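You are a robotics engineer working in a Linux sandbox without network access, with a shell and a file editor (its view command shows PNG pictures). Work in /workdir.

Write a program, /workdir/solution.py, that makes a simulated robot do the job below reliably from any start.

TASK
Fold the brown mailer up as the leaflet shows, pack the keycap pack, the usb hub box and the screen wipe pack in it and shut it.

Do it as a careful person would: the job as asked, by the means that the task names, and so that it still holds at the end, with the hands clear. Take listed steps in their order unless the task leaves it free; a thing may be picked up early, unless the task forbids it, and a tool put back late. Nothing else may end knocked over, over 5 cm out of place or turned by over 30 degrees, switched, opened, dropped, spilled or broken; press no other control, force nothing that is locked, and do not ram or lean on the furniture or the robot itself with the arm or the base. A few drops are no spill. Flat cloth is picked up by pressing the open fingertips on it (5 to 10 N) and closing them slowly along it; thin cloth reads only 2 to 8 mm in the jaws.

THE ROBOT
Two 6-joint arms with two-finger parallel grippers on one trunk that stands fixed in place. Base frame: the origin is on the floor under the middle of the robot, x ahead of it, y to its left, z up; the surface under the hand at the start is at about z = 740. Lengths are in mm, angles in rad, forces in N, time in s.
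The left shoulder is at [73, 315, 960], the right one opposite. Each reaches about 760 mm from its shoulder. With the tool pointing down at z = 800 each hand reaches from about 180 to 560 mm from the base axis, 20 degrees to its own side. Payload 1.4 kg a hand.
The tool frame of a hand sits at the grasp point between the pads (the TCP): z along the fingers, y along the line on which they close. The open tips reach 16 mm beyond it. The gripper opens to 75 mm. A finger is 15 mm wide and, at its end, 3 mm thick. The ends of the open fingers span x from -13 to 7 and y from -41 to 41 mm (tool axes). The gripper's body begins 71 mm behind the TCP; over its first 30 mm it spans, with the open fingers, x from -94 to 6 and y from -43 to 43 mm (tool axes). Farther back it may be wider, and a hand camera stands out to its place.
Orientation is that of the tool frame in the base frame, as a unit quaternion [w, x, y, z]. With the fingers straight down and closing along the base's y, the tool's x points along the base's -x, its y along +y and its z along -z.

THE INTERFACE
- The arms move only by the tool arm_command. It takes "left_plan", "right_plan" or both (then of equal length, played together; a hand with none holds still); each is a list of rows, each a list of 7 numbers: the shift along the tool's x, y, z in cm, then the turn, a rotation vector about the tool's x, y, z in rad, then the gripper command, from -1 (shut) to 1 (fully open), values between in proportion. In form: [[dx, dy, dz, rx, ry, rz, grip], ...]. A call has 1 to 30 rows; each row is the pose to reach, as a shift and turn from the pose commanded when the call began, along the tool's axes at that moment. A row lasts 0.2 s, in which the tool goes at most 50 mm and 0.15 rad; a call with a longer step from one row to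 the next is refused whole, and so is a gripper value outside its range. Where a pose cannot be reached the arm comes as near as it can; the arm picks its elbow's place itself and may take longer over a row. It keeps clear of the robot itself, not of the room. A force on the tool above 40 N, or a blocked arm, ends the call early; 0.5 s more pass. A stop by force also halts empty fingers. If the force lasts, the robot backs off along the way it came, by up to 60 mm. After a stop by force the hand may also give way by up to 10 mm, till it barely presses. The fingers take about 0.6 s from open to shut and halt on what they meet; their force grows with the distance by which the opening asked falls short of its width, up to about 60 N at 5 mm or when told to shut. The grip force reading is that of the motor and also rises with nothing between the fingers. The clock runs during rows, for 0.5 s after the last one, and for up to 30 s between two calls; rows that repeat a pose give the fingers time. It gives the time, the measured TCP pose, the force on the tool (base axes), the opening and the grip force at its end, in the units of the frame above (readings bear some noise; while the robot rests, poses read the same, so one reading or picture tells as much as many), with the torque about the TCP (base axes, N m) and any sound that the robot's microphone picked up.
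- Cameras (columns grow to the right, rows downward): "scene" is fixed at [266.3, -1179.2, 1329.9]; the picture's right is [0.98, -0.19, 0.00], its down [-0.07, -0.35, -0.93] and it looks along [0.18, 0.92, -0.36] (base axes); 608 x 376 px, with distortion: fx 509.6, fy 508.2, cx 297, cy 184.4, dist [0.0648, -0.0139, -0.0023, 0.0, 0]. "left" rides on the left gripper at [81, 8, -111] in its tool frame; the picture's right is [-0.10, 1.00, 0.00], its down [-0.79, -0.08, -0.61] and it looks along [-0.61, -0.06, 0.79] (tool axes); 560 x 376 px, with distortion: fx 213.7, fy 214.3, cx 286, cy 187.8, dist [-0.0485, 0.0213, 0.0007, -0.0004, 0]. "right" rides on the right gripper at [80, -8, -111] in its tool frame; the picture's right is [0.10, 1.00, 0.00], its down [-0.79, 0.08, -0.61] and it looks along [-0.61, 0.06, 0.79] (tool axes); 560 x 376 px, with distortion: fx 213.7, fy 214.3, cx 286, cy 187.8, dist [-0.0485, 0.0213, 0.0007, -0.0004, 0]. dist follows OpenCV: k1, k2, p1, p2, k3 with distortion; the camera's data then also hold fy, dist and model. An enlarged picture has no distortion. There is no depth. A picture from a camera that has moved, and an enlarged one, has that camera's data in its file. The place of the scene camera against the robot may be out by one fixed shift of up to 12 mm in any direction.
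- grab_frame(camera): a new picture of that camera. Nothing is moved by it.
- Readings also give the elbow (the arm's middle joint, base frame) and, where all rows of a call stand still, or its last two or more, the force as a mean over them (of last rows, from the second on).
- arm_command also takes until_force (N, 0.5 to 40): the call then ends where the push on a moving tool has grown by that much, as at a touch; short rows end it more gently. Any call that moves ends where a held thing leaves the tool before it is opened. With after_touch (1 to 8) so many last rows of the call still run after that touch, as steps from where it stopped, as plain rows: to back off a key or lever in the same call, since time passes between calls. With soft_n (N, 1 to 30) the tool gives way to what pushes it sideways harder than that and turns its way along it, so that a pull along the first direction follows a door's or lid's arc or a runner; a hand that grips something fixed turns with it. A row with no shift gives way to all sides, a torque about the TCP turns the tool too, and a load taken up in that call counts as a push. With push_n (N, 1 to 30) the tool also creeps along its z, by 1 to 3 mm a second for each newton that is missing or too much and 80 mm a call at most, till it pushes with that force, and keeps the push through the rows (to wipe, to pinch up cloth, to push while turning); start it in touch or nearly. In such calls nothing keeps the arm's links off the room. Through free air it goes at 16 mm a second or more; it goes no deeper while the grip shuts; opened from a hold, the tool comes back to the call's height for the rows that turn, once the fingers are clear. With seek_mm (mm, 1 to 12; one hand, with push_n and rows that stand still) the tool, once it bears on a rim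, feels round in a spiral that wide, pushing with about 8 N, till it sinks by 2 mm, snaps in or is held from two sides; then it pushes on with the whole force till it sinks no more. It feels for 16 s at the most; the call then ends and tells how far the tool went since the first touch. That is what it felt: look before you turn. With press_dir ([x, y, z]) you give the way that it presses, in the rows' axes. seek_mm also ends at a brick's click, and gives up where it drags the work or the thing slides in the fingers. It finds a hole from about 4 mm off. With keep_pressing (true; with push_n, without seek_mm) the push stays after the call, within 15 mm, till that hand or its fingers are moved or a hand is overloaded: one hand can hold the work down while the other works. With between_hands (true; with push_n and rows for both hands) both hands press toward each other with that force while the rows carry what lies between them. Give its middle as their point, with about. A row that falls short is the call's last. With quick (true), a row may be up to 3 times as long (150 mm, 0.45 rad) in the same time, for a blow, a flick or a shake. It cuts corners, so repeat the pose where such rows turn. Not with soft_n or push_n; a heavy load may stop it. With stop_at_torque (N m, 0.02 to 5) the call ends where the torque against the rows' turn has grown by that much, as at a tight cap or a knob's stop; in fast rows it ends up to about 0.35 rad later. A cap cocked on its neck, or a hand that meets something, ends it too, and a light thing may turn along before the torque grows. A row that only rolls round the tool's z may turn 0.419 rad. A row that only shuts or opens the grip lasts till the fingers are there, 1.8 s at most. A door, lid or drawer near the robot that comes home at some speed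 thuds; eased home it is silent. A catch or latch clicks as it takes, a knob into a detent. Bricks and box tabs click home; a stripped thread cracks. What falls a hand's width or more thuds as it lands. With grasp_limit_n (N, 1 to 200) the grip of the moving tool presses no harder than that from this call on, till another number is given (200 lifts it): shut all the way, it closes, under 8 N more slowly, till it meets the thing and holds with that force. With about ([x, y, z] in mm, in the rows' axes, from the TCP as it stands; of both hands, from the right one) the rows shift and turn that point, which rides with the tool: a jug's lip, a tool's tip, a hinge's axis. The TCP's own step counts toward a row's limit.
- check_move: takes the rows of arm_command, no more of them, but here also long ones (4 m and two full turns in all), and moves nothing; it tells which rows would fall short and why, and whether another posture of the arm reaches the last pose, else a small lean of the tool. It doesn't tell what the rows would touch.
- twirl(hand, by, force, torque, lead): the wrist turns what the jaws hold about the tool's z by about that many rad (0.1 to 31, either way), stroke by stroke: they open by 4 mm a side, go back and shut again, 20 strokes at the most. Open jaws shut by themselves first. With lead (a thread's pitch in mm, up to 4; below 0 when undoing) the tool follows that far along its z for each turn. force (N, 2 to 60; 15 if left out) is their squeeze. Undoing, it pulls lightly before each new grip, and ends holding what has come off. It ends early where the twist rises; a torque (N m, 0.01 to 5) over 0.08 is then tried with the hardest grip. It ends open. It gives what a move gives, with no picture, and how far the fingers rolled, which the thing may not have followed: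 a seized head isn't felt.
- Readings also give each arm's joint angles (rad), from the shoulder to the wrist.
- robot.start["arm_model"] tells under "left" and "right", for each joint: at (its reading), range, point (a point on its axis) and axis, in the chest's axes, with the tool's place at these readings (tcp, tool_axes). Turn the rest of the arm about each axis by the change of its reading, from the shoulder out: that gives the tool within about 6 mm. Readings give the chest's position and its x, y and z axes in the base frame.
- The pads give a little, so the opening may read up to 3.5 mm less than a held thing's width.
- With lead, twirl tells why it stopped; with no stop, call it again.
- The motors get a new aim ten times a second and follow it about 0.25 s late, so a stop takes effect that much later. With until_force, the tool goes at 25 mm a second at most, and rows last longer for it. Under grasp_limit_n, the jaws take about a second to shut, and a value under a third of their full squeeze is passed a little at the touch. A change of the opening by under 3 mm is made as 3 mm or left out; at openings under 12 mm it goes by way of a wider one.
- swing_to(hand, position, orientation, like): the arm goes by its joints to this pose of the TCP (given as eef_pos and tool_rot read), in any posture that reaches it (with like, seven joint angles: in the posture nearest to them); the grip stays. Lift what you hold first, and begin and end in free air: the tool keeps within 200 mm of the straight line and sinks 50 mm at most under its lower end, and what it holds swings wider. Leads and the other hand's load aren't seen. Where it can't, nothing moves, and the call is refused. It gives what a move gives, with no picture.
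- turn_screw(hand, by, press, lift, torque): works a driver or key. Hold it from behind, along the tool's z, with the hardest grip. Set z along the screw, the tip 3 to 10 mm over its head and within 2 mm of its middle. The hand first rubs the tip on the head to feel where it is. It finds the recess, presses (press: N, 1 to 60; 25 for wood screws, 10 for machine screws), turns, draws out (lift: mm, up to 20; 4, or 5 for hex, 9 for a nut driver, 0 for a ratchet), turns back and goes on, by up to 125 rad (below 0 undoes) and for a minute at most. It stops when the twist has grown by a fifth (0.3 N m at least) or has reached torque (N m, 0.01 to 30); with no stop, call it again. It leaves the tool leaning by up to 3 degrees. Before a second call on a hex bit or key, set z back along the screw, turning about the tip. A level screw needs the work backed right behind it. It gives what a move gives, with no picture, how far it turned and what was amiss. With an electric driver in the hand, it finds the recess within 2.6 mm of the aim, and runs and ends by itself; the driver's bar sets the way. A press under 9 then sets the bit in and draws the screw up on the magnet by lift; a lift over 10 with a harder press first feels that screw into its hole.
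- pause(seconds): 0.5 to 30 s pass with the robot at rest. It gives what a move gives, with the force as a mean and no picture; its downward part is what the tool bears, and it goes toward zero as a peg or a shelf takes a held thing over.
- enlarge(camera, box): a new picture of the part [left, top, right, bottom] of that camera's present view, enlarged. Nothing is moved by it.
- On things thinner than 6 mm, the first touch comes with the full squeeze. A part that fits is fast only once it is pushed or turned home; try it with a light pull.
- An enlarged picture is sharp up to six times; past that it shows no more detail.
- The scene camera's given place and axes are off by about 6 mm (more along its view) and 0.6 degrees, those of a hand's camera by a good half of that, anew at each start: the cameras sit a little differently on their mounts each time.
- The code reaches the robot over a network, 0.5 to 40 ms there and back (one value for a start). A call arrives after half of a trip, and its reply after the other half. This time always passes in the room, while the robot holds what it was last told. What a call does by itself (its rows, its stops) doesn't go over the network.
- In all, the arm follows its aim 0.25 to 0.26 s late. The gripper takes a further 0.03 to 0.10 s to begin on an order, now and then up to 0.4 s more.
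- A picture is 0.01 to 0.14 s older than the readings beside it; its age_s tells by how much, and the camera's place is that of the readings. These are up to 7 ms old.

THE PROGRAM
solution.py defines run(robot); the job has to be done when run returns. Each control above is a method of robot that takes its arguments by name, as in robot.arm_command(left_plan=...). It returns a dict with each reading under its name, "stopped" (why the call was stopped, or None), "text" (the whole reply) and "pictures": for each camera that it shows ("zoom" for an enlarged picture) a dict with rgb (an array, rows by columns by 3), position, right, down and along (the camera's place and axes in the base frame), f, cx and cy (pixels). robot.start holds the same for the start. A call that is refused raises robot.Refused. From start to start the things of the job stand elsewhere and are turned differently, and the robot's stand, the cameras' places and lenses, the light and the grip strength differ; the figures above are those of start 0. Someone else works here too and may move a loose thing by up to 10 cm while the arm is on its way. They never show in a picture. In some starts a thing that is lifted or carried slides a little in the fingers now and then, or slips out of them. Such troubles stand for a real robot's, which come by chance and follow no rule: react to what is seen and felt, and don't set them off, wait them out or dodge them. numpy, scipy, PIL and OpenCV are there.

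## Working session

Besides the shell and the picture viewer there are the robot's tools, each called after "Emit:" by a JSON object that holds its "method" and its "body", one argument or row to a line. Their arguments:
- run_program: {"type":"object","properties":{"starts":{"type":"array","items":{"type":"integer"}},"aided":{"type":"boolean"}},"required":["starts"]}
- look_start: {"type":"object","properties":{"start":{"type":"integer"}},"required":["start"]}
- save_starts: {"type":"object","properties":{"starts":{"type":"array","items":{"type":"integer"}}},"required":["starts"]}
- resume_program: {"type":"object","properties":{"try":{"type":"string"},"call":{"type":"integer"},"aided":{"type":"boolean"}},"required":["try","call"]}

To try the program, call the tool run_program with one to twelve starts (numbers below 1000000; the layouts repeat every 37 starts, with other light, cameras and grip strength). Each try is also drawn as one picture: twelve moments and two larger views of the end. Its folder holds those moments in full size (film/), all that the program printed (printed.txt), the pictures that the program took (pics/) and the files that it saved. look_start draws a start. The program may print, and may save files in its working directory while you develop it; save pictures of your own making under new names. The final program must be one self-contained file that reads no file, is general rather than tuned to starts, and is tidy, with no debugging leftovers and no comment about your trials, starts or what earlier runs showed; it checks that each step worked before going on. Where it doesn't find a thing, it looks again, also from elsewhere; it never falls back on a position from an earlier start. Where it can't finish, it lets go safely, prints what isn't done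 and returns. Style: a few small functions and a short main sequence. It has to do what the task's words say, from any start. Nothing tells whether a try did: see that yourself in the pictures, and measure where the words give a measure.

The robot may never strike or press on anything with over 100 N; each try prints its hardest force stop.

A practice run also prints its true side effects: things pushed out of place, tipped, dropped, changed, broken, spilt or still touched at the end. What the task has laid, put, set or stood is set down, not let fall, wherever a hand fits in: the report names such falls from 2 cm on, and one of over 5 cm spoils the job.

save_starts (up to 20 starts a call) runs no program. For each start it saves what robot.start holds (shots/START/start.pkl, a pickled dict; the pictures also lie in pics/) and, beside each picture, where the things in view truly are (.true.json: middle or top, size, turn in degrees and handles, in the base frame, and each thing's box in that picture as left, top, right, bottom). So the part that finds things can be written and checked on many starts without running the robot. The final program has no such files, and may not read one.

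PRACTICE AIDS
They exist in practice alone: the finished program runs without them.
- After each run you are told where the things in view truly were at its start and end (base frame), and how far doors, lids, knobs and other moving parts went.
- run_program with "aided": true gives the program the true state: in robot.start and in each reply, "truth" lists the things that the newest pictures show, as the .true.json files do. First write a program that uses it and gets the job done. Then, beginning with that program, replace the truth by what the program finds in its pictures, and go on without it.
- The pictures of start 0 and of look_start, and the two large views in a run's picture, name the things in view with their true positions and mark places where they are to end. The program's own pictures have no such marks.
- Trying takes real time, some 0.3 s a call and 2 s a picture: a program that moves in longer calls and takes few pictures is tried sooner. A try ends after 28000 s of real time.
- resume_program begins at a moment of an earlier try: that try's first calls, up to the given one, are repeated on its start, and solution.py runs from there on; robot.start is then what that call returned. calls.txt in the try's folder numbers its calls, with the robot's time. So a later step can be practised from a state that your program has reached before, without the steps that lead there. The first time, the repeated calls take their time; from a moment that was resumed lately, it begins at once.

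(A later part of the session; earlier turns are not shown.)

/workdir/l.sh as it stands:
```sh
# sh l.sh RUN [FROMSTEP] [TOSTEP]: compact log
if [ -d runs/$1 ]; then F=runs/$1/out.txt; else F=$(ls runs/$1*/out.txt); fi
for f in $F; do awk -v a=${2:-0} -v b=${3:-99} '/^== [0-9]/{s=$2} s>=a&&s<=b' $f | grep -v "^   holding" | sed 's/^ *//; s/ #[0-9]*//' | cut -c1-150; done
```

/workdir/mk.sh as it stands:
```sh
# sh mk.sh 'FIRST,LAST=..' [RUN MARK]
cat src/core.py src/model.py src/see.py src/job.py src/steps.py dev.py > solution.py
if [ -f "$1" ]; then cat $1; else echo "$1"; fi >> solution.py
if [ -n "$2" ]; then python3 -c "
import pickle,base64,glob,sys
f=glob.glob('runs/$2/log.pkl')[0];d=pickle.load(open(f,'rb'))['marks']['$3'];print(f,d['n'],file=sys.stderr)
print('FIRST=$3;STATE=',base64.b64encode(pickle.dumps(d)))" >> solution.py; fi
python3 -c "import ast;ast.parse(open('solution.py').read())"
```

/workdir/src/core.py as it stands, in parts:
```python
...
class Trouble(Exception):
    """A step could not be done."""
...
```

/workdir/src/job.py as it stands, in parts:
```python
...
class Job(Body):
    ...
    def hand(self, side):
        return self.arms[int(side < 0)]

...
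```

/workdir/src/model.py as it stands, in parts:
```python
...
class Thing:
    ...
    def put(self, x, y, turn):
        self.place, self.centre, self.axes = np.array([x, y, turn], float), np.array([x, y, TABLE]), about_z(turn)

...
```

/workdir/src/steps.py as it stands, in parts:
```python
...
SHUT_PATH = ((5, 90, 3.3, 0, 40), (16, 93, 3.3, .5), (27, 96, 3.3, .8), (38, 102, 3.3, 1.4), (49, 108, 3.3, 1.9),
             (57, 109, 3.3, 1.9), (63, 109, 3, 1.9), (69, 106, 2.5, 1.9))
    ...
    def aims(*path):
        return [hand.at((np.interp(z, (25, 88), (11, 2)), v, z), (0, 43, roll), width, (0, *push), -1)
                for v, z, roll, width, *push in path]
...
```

```bash
cd /workdir; mkdir -p old/v9; cp src/*.py dev.py old/v9/; cat > z1.py <<'EOF'
LAST=16
_ll=lower_lid;_n=[0]
def lower_lid(hand):
    global SHUT_PATH
    _n[0]+=1
    if _n[0]>1: return _ll(hand)
    f=hand.follow
    def short(*aims,**k):
        del hand.follow
        f(*aims[:-CUT],**k);raise Trouble('injected')
    hand.follow=short
    _ll(hand)
CUT=3
FINE=('lower_lid',)
EOF
sh mk.sh z1.py 111_start3716 16
```

```text
runs/111_start3716/log.pkl 579
```

Emit:
{"method": "resume_program", "body": {
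  "try": "111_start3716",
  "call": 579,
  "aided": true
}}

```text
start 3716: the program ran to its end; ended at 1139 s after 66 calls; force stops 0; side effects: none; picture: runs/112_start3716/film.png
truly, at the start (base frame, mm): brown mailer middle [339.0, 23.0, 741.0], turned -122.0 degrees; keycap pack middle [425.0, 435.0, 749.0], turned 73.0 degrees; brown mailer inside top [343.0, 20.0, 743.0], turned -122.0 degrees; usb hub box middle [249.0, 349.0, 749.0], turned -95.0 degrees; screen wipe pack middle [273.0, -367.0, 748.0], turned 82.0 degrees; brown mailer right outer wall middle [273.0, -83.0, 741.0], turned to -0.0 degrees (shut 90.0, open 0.0); brown mailer right front ear middle [205.0, -29.0, 741.0], turned to -0.0 degrees (shut 90.0, open 0.0); brown mailer right wall top middle [254.0, -113.0, 741.0], turned to 0.0 degrees (shut 90.0, open 0.0); brown mailer front wall middle [265.0, 69.0, 741.0], turned to 0.0 degrees (shut 90.0, open 0.0); brown mailer right inner wall middle [236.0, -142.0, 741.0], turned to 0.0 degrees (shut 90.0, open 0.0); brown mailer right back ear middle [352.0, -121.0, 741.0], turned to 0.0 degrees (shut 90.0, open 0.0); brown mailer back wall middle [414.0, -24.0, 741.0], turned to -0.0 degrees (shut 90.0, open 0.0); brown mailer left front ear middle [327.0, 166.0, 741.0], turned to -0.0 degrees (shut 90.0, open 0.0); brown mailer right lid wing middle [432.0, -159.0, 741.0], turned to 0.0 degrees (shut 90.0, open 0.0); brown mailer left outer wall middle [405.0, 129.0, 741.0], turned to -0.0 degrees (shut 90.0, open 0.0); brown mailer lid middle [487.0, -70.0, 741.0], turned to -0.0 degrees (shut 90.0, open 0.0)
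truly, at the end (base frame, mm): brown mailer middle [396.0, -2.0, 741.0], turned -87.0 degrees; keycap pack middle [403.0, 51.0, 752.0], turned 3.0 degrees; brown mailer right wall top middle [401.0, -92.0, 805.0], turned to 89.5 degrees (shut 90.0, open 0.0); brown mailer left wall top middle [391.0, 88.0, 805.0], turned to 89.9 degrees (shut 90.0, open 0.0); brown mailer right outer wall middle [401.0, -95.0, 773.0], turned to 89.6 degrees (shut 90.0, open 0.0); brown mailer left outer wall middle [391.0, 92.0, 773.0], turned to 89.6 degrees (shut 90.0, open 0.0); brown mailer right lid wing middle [401.0, -83.0, 779.0], turned to 91.0 degrees (shut 90.0, open 0.0); brown mailer right inner wall middle [400.0, -88.0, 774.0], turned to 89.8 degrees (shut 90.0, open 0.0); brown mailer left inner wall middle [391.0, 84.0, 774.0], turned to 89.4 degrees (shut 90.0, open 0.0); brown mailer lid middle [396.0, -2.0, 802.0], turned to 91.5 degrees (shut 90.0, open 0.0); brown mailer tuck flap middle [342.0, -5.0, 772.0], turned to 88.1 degrees (shut 90.0, open 0.0); brown mailer front wall middle [339.0, -5.0, 773.0], turned to 89.4 degrees (shut 90.0, open 0.0); leaflet middle [729.0, -265.0, 873.0], turned -87.0 degrees
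truly, parts that move: brown mailer right outer wall turns from 90 (shut) to 0 (open) degrees: -0 at the start, -0.1 to 90.4 on the way, 89.6 at the end; brown mailer right front ear turns from 90 (shut) to 0 (open) degrees: -0 at the start, -11.8 to 143.4 on the way, 89.5 at the end; brown mailer right wall top turns from 90 (shut) to 0 (open) degrees: 0 at the start, -0.3 to 90.6 on the way, 89.5 at the end; brown mailer front wall turns from 90 (shut) to 0 (open) degrees: 0 at the start, 0 to 140.6 on the way, 89.4 at the end; brown mailer right inner wall turns from 90 (shut) to 0 (open) degrees: 0 at the start, 0 to 108.3 on the way, 89.8 at the end; brown mailer right back ear turns from 90 (shut) to 0 (open) degrees: 0 at the start, -14.4 to 143.7 on the way, 89.5 at the end; brown mailer back wall turns from 90 (shut) to 0 (open) degrees: -0 at the start, -0 to 91.2 on the way, 90.9 at the end; brown mailer left front ear turns from 90 (shut) to 0 (open) degrees: -0 at the start, -11.8 to 143.6 on the way, 89.5 at the end
```

```bash
cd /workdir; r=$(ls runs | tail -1); echo $r; sh l.sh $r 16 16 | head -60
```

```text
112_start3716
== 16 shut the lid call 579 t=1040
look 0 [389 0 0] a=0.98 err[ 0.1 0.7 -0.4] F=90(90) B=91(91) Lid=-13(-13) T=65(63) lfe=90(90) lbe=90(90) lo=90(90) lt=90(90) li=90(89) lw=84(93) rfe=9
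look l [389 1 0] a=0.96 err[ 0.9 0.8 -0.1] B=91(90) Lid=-13(-13) T=64(63) lw=84(93)
lower_lid L[89 17 218]e[0 2 -1]w46 R[-13 -92 65]e[-2 0 -5]w0 M[-1 -1 0]
short L[-27 14 112]e[-3 -1 -1]w46 B=91 lt=90 Lid=47 T=108
== RETRY Trouble('injected') ['shut:1434', 'lower_lid:1666', 'lower_lid:1419', 'short:1664']
let_go L[-47 44 168]e[-2 2 -2]w66 R[-13 -91 65]e[-2 0 -5]w0 Lid=22 T=63 key[9 51 12]-1/0
let_go L[-47 44 168]e[-2 3 -2]w66
let_go L[-48 43 169]e[0 -1 1]w66 R[-19 -91 167]e[-6 0 -3]w20 M[0 -5 2] lfe=90 li=89 Lid=16 T=62 scr[7 -50 11]4/0 usb[4 -5 12]4/0 key[8 47 12]2/0
let_go R[-21 -92 166]e[-7 -1 -4]w20
look 0 [390 -3 3] a=0.98 err[-0. 1.4 0.3] B=91(91) Lid=19(16) T=59(62) lw=84(93)
look 0 [390 -3 3] a=0.98 err[0.1 1.5 0.2] F=90(90) Lid=19(16) T=59(62) lw=84(93)
look l [390 -3 3] a=0.95 err[0.3 1.6 0.4] Lid=19(19) lw=84(93)
lower_lid L[9 15 203]e[1 0 -1]w46 R[-12 -92 66]e[-1 0 -4]w0 M[0 -2 0]
lower_lid L[2 15 184]e[1 0 -1]w46
lower_lid L[-3 17 178]e[-3 2 -2]w46 Lid=20 T=63
lower_lid L[-13 17 157]e[1 2 -1]w46 B=91 Lid=27 T=77
lower_lid L[-23 16 130]e[-6 1 0]w46 Lid=40 T=93
lower_lid L[-26 16 112]e[-3 1 -1]w46 Lid=49 T=106
lower_lid L[-28 15 101]e[0 0 0]w46 Lid=54 T=112
lower_lid L[-28 14 93]e[3 -1 1]w46 Lid=58 T=117
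lower_lid L[-32 14 83]e[4 -1 0]w46 Lid=63
lower_lid
. L[-34 14 85]e[2 -1 5]w49 B=91.1 F=90.2 lt=90.0 ri=89.8 ro=89.7 rt=89.5 T=108
. L[-32 13 82]e[11 -2 4]w49 F=89.7 Lid=70 T=103
lower_lid L[-36 13 74]e[10 -2 1]w49 B=91 F=90 lt=90 Lid=84 ri=90 ro=90 rt=90 T=95
lower_lid L[-45 17 97]e[1 2 -1]w49
shut L[-31 14 65]e[-1 -1 -4]w20 F=89 Lid=92 T=88
wait
shut L[-32 16 107]e[-2 1 -2]w46
shut L[-21 180 130]e[-1 0 0]w46 R[-12 -91 66]e[-1 0 -4]w0
look 0 [389 -3 3] a=0.97 err[-0.3 1.3 0.1] Lid=91(92) T=90(88) lw=84(93)
== END call 645 t=1139
```

```bash
cd /workdir; cat > z2.py <<'EOF'
LAST=16
_ll=lower_lid;_n=[0]
def lower_lid(hand):
    _n[0]+=1
    if _n[0]>1: return _ll(hand)
    m=hand.job.mailer;p=m.place;m.put(*p+(-14,0,0));m.centre=m.centre-(0,0,12)
    try: _ll(hand)
    finally: m.put(*p)
FINE=('lower_lid',)
EOF
sh mk.sh z2.py 111_start3716 16
```

```text
runs/111_start3716/log.pkl 579
```

Emit:
{"method": "resume_program", "body": {
  "try": "111_start3716",
  "call": 579,
  "aided": true
}}

```text
start 3716: the program ran to its end; ended at 1461 s after 257 calls; force stops 0; side effects: none; picture: runs/113_start3716/film.png
truly, at the start (base frame, mm): brown mailer middle [339.0, 23.0, 741.0], turned -122.0 degrees; keycap pack middle [425.0, 435.0, 749.0], turned 73.0 degrees; brown mailer inside top [343.0, 20.0, 743.0], turned -122.0 degrees; usb hub box middle [249.0, 349.0, 749.0], turned -95.0 degrees; screen wipe pack middle [273.0, -367.0, 748.0], turned 82.0 degrees; brown mailer right outer wall middle [273.0, -83.0, 741.0], turned to -0.0 degrees (shut 90.0, open 0.0); brown mailer right front ear middle [205.0, -29.0, 741.0], turned to -0.0 degrees (shut 90.0, open 0.0); brown mailer right wall top middle [254.0, -113.0, 741.0],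 turned to 0.0 degrees (shut 90.0, open 0.0); brown mailer front wall middle [265.0, 69.0, 741.0], turned to 0.0 degrees (shut 90.0, open 0.0); brown mailer right inner wall middle [236.0, -142.0, 741.0], turned to 0.0 degrees (shut 90.0, open 0.0); brown mailer right back ear middle [352.0, -121.0, 741.0], turned to 0.0 degrees (shut 90.0, open 0.0); brown mailer back wall middle [414.0, -24.0, 741.0], turned to -0.0 degrees (shut 90.0, open 0.0); brown mailer left front ear middle [327.0, 166.0, 741.0], turned to -0.0 degrees (shut 90.0, open 0.0); brown mailer right lid wing middle [432.0, -159.0, 741.0], turned to 0.0 degrees (shut 90.0, open 0.0); brown mailer left outer wall middle [405.0, 129.0, 741.0], turned to -0.0 degrees (shut 90.0, open 0.0); brown mailer lid middle [487.0, -70.0, 741.0], turned to -0.0 degrees (shut 90.0, open 0.0)
truly, at the end (base frame, mm): brown mailer middle [405.0, 0.0, 741.0], turned -94.0 degrees; brown mailer left wall top middle [412.0, 90.0, 805.0], turned to 89.4 degrees (shut 90.0, open 0.0); brown mailer left lid wing middle [409.0, 81.0, 815.0], turned to 92.8 degrees (shut 90.0, open 0.0); brown mailer right wall top middle [398.0, -90.0, 805.0], turned to 89.4 degrees (shut 90.0, open 0.0); brown mailer right lid wing middle [396.0, -82.0, 815.0], turned to 90.9 degrees (shut 90.0, open 0.0); brown mailer left front ear middle [380.0, 92.0, 772.0], turned to 89.5 degrees (shut 90.0, open 0.0); brown mailer left outer wall middle [412.0, 93.0, 773.0], turned to 89.6 degrees (shut 90.0, open 0.0); brown mailer right outer wall middle [398.0, -94.0, 773.0], turned to 89.6 degrees (shut 90.0, open 0.0); brown mailer right front ear middle [367.0, -88.0, 772.0], turned to 89.5 degrees (shut 90.0, open 0.0); brown mailer left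 inner wall middle [412.0, 86.0, 774.0], turned to 89.9 degrees (shut 90.0, open 0.0); brown mailer right inner wall middle [399.0, -86.0, 774.0], turned to 89.9 degrees (shut 90.0, open 0.0); brown mailer tuck flap middle [364.0, 3.0, 891.0], turned to -46.9 degrees (shut 90.0, open 0.0); brown mailer lid middle [415.0, -1.0, 834.0], turned to 57.1 degrees (shut 90.0, open 0.0); brown mailer front wall middle [349.0, 4.0, 773.0], turned to 89.4 degrees (shut 90.0, open 0.0); leaflet middle [729.0, -265.0, 873.0], turned -87.0 degrees
truly, parts that move: brown mailer right outer wall turns from 90 (shut) to 0 (open) degrees: -0 at the start, -0 to 90.4 on the way, 89.6 at the end; brown mailer right front ear turns from 90 (shut) to 0 (open) degrees: -0 at the start, -0 to 90 on the way, 89.5 at the end; brown mailer right wall top turns from 90 (shut) to 0 (open) degrees: 0 at the start, 0 to 89.5 on the way, 89.4 at the end; brown mailer front wall turns from 90 (shut) to 0 (open) degrees: 0 at the start, 0 to 90.2 on the way, 89.4 at the end; brown mailer right inner wall turns from 90 (shut) to 0 (open) degrees: 0 at the start, 0 to 89.9 on the way, 89.9 at the end; brown mailer right back ear turns from 90 (shut) to 0 (open) degrees: 0 at the start, 0 to 0 on the way, 0 at the end; brown mailer back wall turns from 90 (shut) to 0 (open) degrees: -0 at the start, -0 to 91.2 on the way, 90.2 at the end; brown mailer left front ear turns from 90 (shut) to 0 (open) degrees: -0 at the start, -0 to 89.5 on the way, 89.5 at the end
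```

```bash
cd /workdir; r=$(ls runs | tail -1); echo $r; sh l.sh $r 16 16 | cut -c1-120 | head -60
```

```text
113_start3716
== 16 shut the lid call 579 t=1040
look 0 [388 1 0] a=0.98 err[-0.4 0.9 -0.3] F=90(90) B=91(91) Lid=-13(-13) T=65(63) lfe=90(90) lbe=90(90) lo=90(90) lt=90
look l [389 1 0] a=0.96 err[ 0.6 0.9 -0.3] B=91(90) Lid=-14(-13) T=64(63) lw=84(93)
lower_lid L[86 17 218]e[-2 2 -2]w46 R[1 -92 77]e[-2 0 -5]w0 M[13 -1 0] li=89 Lid=-17 T=57
lower_lid L[74 16 205]e[0 1 -2]w46 Lid=-15
lower_lid L[66 18 198]e[-5 3 -4]w46
lower_lid L[56 15 191]e[8 0 1]w46 B=91 Lid=-8 T=61
lower_lid L[43 14 189]e[16 -1 14]w46 Lid=-2 T=59
lower_lid L[32 13 185]e[22 -2 23]w46f11 R[2 -92 77]e[-1 0 -5]w0 Lid=5 T=54
lower_lid L[28 12 182]e[34 -3 36]w46f13 Lid=7
lower_lid L[23 11 175]e[39 -4 45]w46f13 Lid=11 scr[19 -47 23]2/0
lower_lid L[21 10 170]e[45 -5 57]w46f12 B=90 Lid=13 usb[17 -2 24]2/0
lower_lid L[19 9 164]e[47 -6 62]w46f16 M[13 -2 0] Lid=16 T=55
lower_lid L[-18 14 109]e[14 -1 17]w46 R[1 -91 77]e[-2 0 -5]w0 M[12 -1 1] Lid=53 T=36 scr[18 -47 23]3/0 usb[17 -2 24]3/0 
lower_lid L[-27 14 97]e[9 -1 14]w46 Lid=63 T=26 usb[16 -2 24]3/0 key[21 51 24]1/0
lower_lid
. L[-18 11 104]e[18 -4 24]w50 F=90.2 li=89.5 lt=89.9 Lid=57 ri=89.8 ro=90.0 rt=89.5 T=29
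. L[-28 10 88]e[15 -5 11]w50 Lid=76 T=-39
lower_lid L[-30 11 80]e[16 -4 6]w50 F=90 li=90 lt=90 Lid=89 ri=90 ro=90 rt=90 T=-77
lower_lid L[-35 10 106]e[11 -5 7]w49 Lid=71 T=-49
shut L[-46 12 67]e[-16 -3 -2]w21f9 R[-13 -91 65]e[-2 0 -5]w0 M[-2 -1 1] Lid=92 T=-91 usb[2 -1 12]3/0 key[8 51 12]1/0
wait L[-46 12 66]e[-16 -3 -3]w21 T=-92 scr[4 -46 11]3/0
shut L[-32 15 108]e[-2 0 -1]w47 R[-13 -91 65]e[-2 1 -5]w0 Lid=60 T=-47 usb[3 -1 12]3/0
shut L[-21 181 128]e[-1 1 -2]w47 lo=90 Lid=57
look 0 [387 1 0] a=0.94 err[-0.4 0.8 -0.7] F=90(90) B=91(90) Lid=58(57) T=95(-47) lw=84(93)
== RETRY Trouble('the lid stands open') ['shut:1443']
let_go L[-25 223 178]e[-2 1 -1]w20 R[-24 -182 125]e[-6 -3 -5]w0 M[0 -1 1]
let_go
let_go L[-25 223 178]e[0 0 0]w20 R[-31 -225 174]e[-4 -1 -2]w20
let_go
look 0 [387 1 1] a=0.98 err[-0.8 1.4 -0.1] F=90(90) B=91(90) Lid=55(57) T=129(-47) lw=84(93)
look 0 [387 1 1] a=0.97 err[-0.8 1.4 -0.1] T=129(-47) lw=84(93)
look l [387 0 1] a=0.95 err[-0.7 0.7 -0.2] Lid=55(57) T=129(-47) lw=84(93)
lower_lid L[-40 23 97]e[-1 8 -3]w46 R[-11 -91 66]e[-1 -1 -4]w0 Lid=64 T=-49
lower_lid L[-19 22 97]e[0 7 -1]w46 Lid=66 T=-72
lower_lid L[-11 22 97]e[3 7 -1]w46 Lid=65 T=-79
lower_lid L[1 15 104]e[9 0 11]w46 M[3 -2 -1] B=88 Lid=64 T=-76 scr[7 -47 11]1/0 usb[7 -2 12]1/0 key[13 50 12]-1/0
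lower_lid L[-34 10 82]e[1 -5 -1]w45 Lid=76 T=-57
lower_lid
. L[-37 13 83]e[0 -2 3]w48 F=89.4 li=89.5 lt=89.8 Lid=74 ri=89.8 ro=90.4 rt=89.5 T=-65
. L[-42 17 74]e[1 2 -3]w48 Lid=81 T=-47
lower_lid L[-45 18 71]e[1 3 -3]w49 F=89 li=90 lt=90 Lid=88 ri=90 ro=90 rt=90 T=-73
lower_lid L[-45 16 98]e[1 1 0]w48 Lid=70 T=-49
shut L[-43 15 66]e[-13 0 -3]w20f11 F=90 Lid=92 T=-92
wait L[-43 15 66]e[-13 0 -3]w20 R[-11 -91 65]e[-1 -1 -5]w0 F=89 usb[8 -2 12]1/0
shut L[-30 16 108]e[0 1 -1]w47 R[-11 -91 66]e[-1 -1 -4]w0 Lid=60 T=-47 scr[8 -47 11]1/0
shut L[-22 180 129]e[-2 0 -1]w47 B=90 Lid=57
look 0 [389 1 0] a=0.94 err[-0.3 0.8 -0.2] Lid=56(57) T=91(-47) lw=84(93)
== RETRY Trouble('the lid stands open') ['shut:1443']
let_go L[-33 220 179]e[-2 -1 -1]w20 R[-22 -180 129]e[-3 0 -1]w0 M[0 -1 0]
let_go L[-34 220 179]e[-2 -1 -1]w20
let_go L[-34 220 179]e[0 0 0]w20 R[-26 -222 179]e[-2 1 0]w20
let_go R[-26 -222 180]e[-2 0 1]w20
look 0 [389 1 0] a=0.97 err[-0.6 0.9 -0.1] F=90(89) B=91(90) Lid=56(57) T=130(-47) lw=84(93)
look 0 [389 1 0] a=0.97 err[-0.6 0.8 -0.1] F=89(89) B=91(90) Lid=56(57) T=130(-47) lw=84(93)
look l [389 0 0] a=0.95 err[-0.5 0.3 -0.2] Lid=56(57) T=130(-47) lw=84(93)
lower_lid L[-38 23 97]e[1 8 -2]w46 R[-11 -92 65]e[-2 -1 -5]w0 M[1 0 0] Lid=65 T=-49
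lower_lid L[-20 21 95]e[-2 6 -2]w46 Lid=68 T=-72
lower_lid L[-11 22 96]e[2 7 -2]w46 R[-11 -92 65]e[-1 -1 -5]w0 Lid=67 T=-79
lower_lid L[0 18 99]e[7 3 7]w46 M[5 -1 -2] T=-75 scr[9 -47 11]0/0 usb[9 -2 12]0/0 key[15 50 12]-2/0
```

```bash
cd /workdir && ls && cat fin.sh mk.sh && wc -l src/*.py && cat z2.py z1.py
```

```text
c1.py
c2.py
c3.py
c4.py
c5.py
ctl0.py
dev.py
dry.py
ds.py
e.py
ed.py
fin.sh
fisher.py
go.sh
inj.py
l.sh
lay.py
ld.py
lib0.py
lt.sh
mc.py
mk.sh
mont.py
mv.py
o.py
o.sh
o2.py
old
opt.py
p1.py
p2.py
pics
pk.py
runs
s.sh
shape.py
shots
sl.py
solution.py
src
start0
summ.py
t1.py
t10.py
t11.py
t12.py
t13.py
t14.py
t15.py
t16.py
t17.py
t18.py
t19.py
t2.py
t20.py
t21.py
t22.py
t23.py
t24.py
t25.py
t3.py
t4.py
t5.py
t6.py
t7.py
t8.py
t9.py
v
vis0.py
wg.py
x.py
x0.py
x1.py
x2.py
x3.py
x4.py
x5.py
x6.py
x7.py
x8.py
xa.py
y1.py
y2.py
y3.py
y4.py
y5.py
y6.py
y7.py
y8.py
z1.py
z2.py
cat src/core.py src/model.py src/see.py src/job.py src/steps.py > solution.py; python3 -c "import ast;ast.parse(open('solution.py').read())"; wc -l solution.py
# sh mk.sh 'FIRST,LAST=..' [RUN MARK]
cat src/core.py src/model.py src/see.py src/job.py src/steps.py dev.py > solution.py
if [ -f "$1" ]; then cat $1; else echo "$1"; fi >> solution.py
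if [ -n "$2" ]; then python3 -c "
import pickle,base64,glob,sys
f=glob.glob('runs/$2/log.pkl')[0];d=pickle.load(open(f,'rb'))['marks']['$3'];print(f,d['n'],file=sys.stderr)
print('FIRST=$3;STATE=',base64.b64encode(pickle.dumps(d)))" >> solution.py; fi
python3 -c "import ast;ast.parse(open('solution.py').read())"
  309 src/core.py
  353 src/job.py
  101 src/model.py
  220 src/see.py
  539 src/steps.py
 1522 total
LAST=16
_ll=lower_lid;_n=[0]
def lower_lid(hand):
    _n[0]+=1
    if _n[0]>1: return _ll(hand)
    m=hand.job.mailer;p=m.place;m.put(*p+(-14,0,0));m.centre=m.centre-(0,0,12)
    try: _ll(hand)
    finally: m.put(*p)
FINE=('lower_lid',)
LAST=16
_ll=lower_lid;_n=[0]
def lower_lid(hand):
    global SHUT_PATH
    _n[0]+=1
    if _n[0]>1: return _ll(hand)
    f=hand.follow
    def short(*aims,**k):
        del hand.follow
        f(*aims[:-CUT],**k);raise Trouble('injected')
    hand.follow=short
    _ll(hand)
CUT=3
FINE=('lower_lid',)
```

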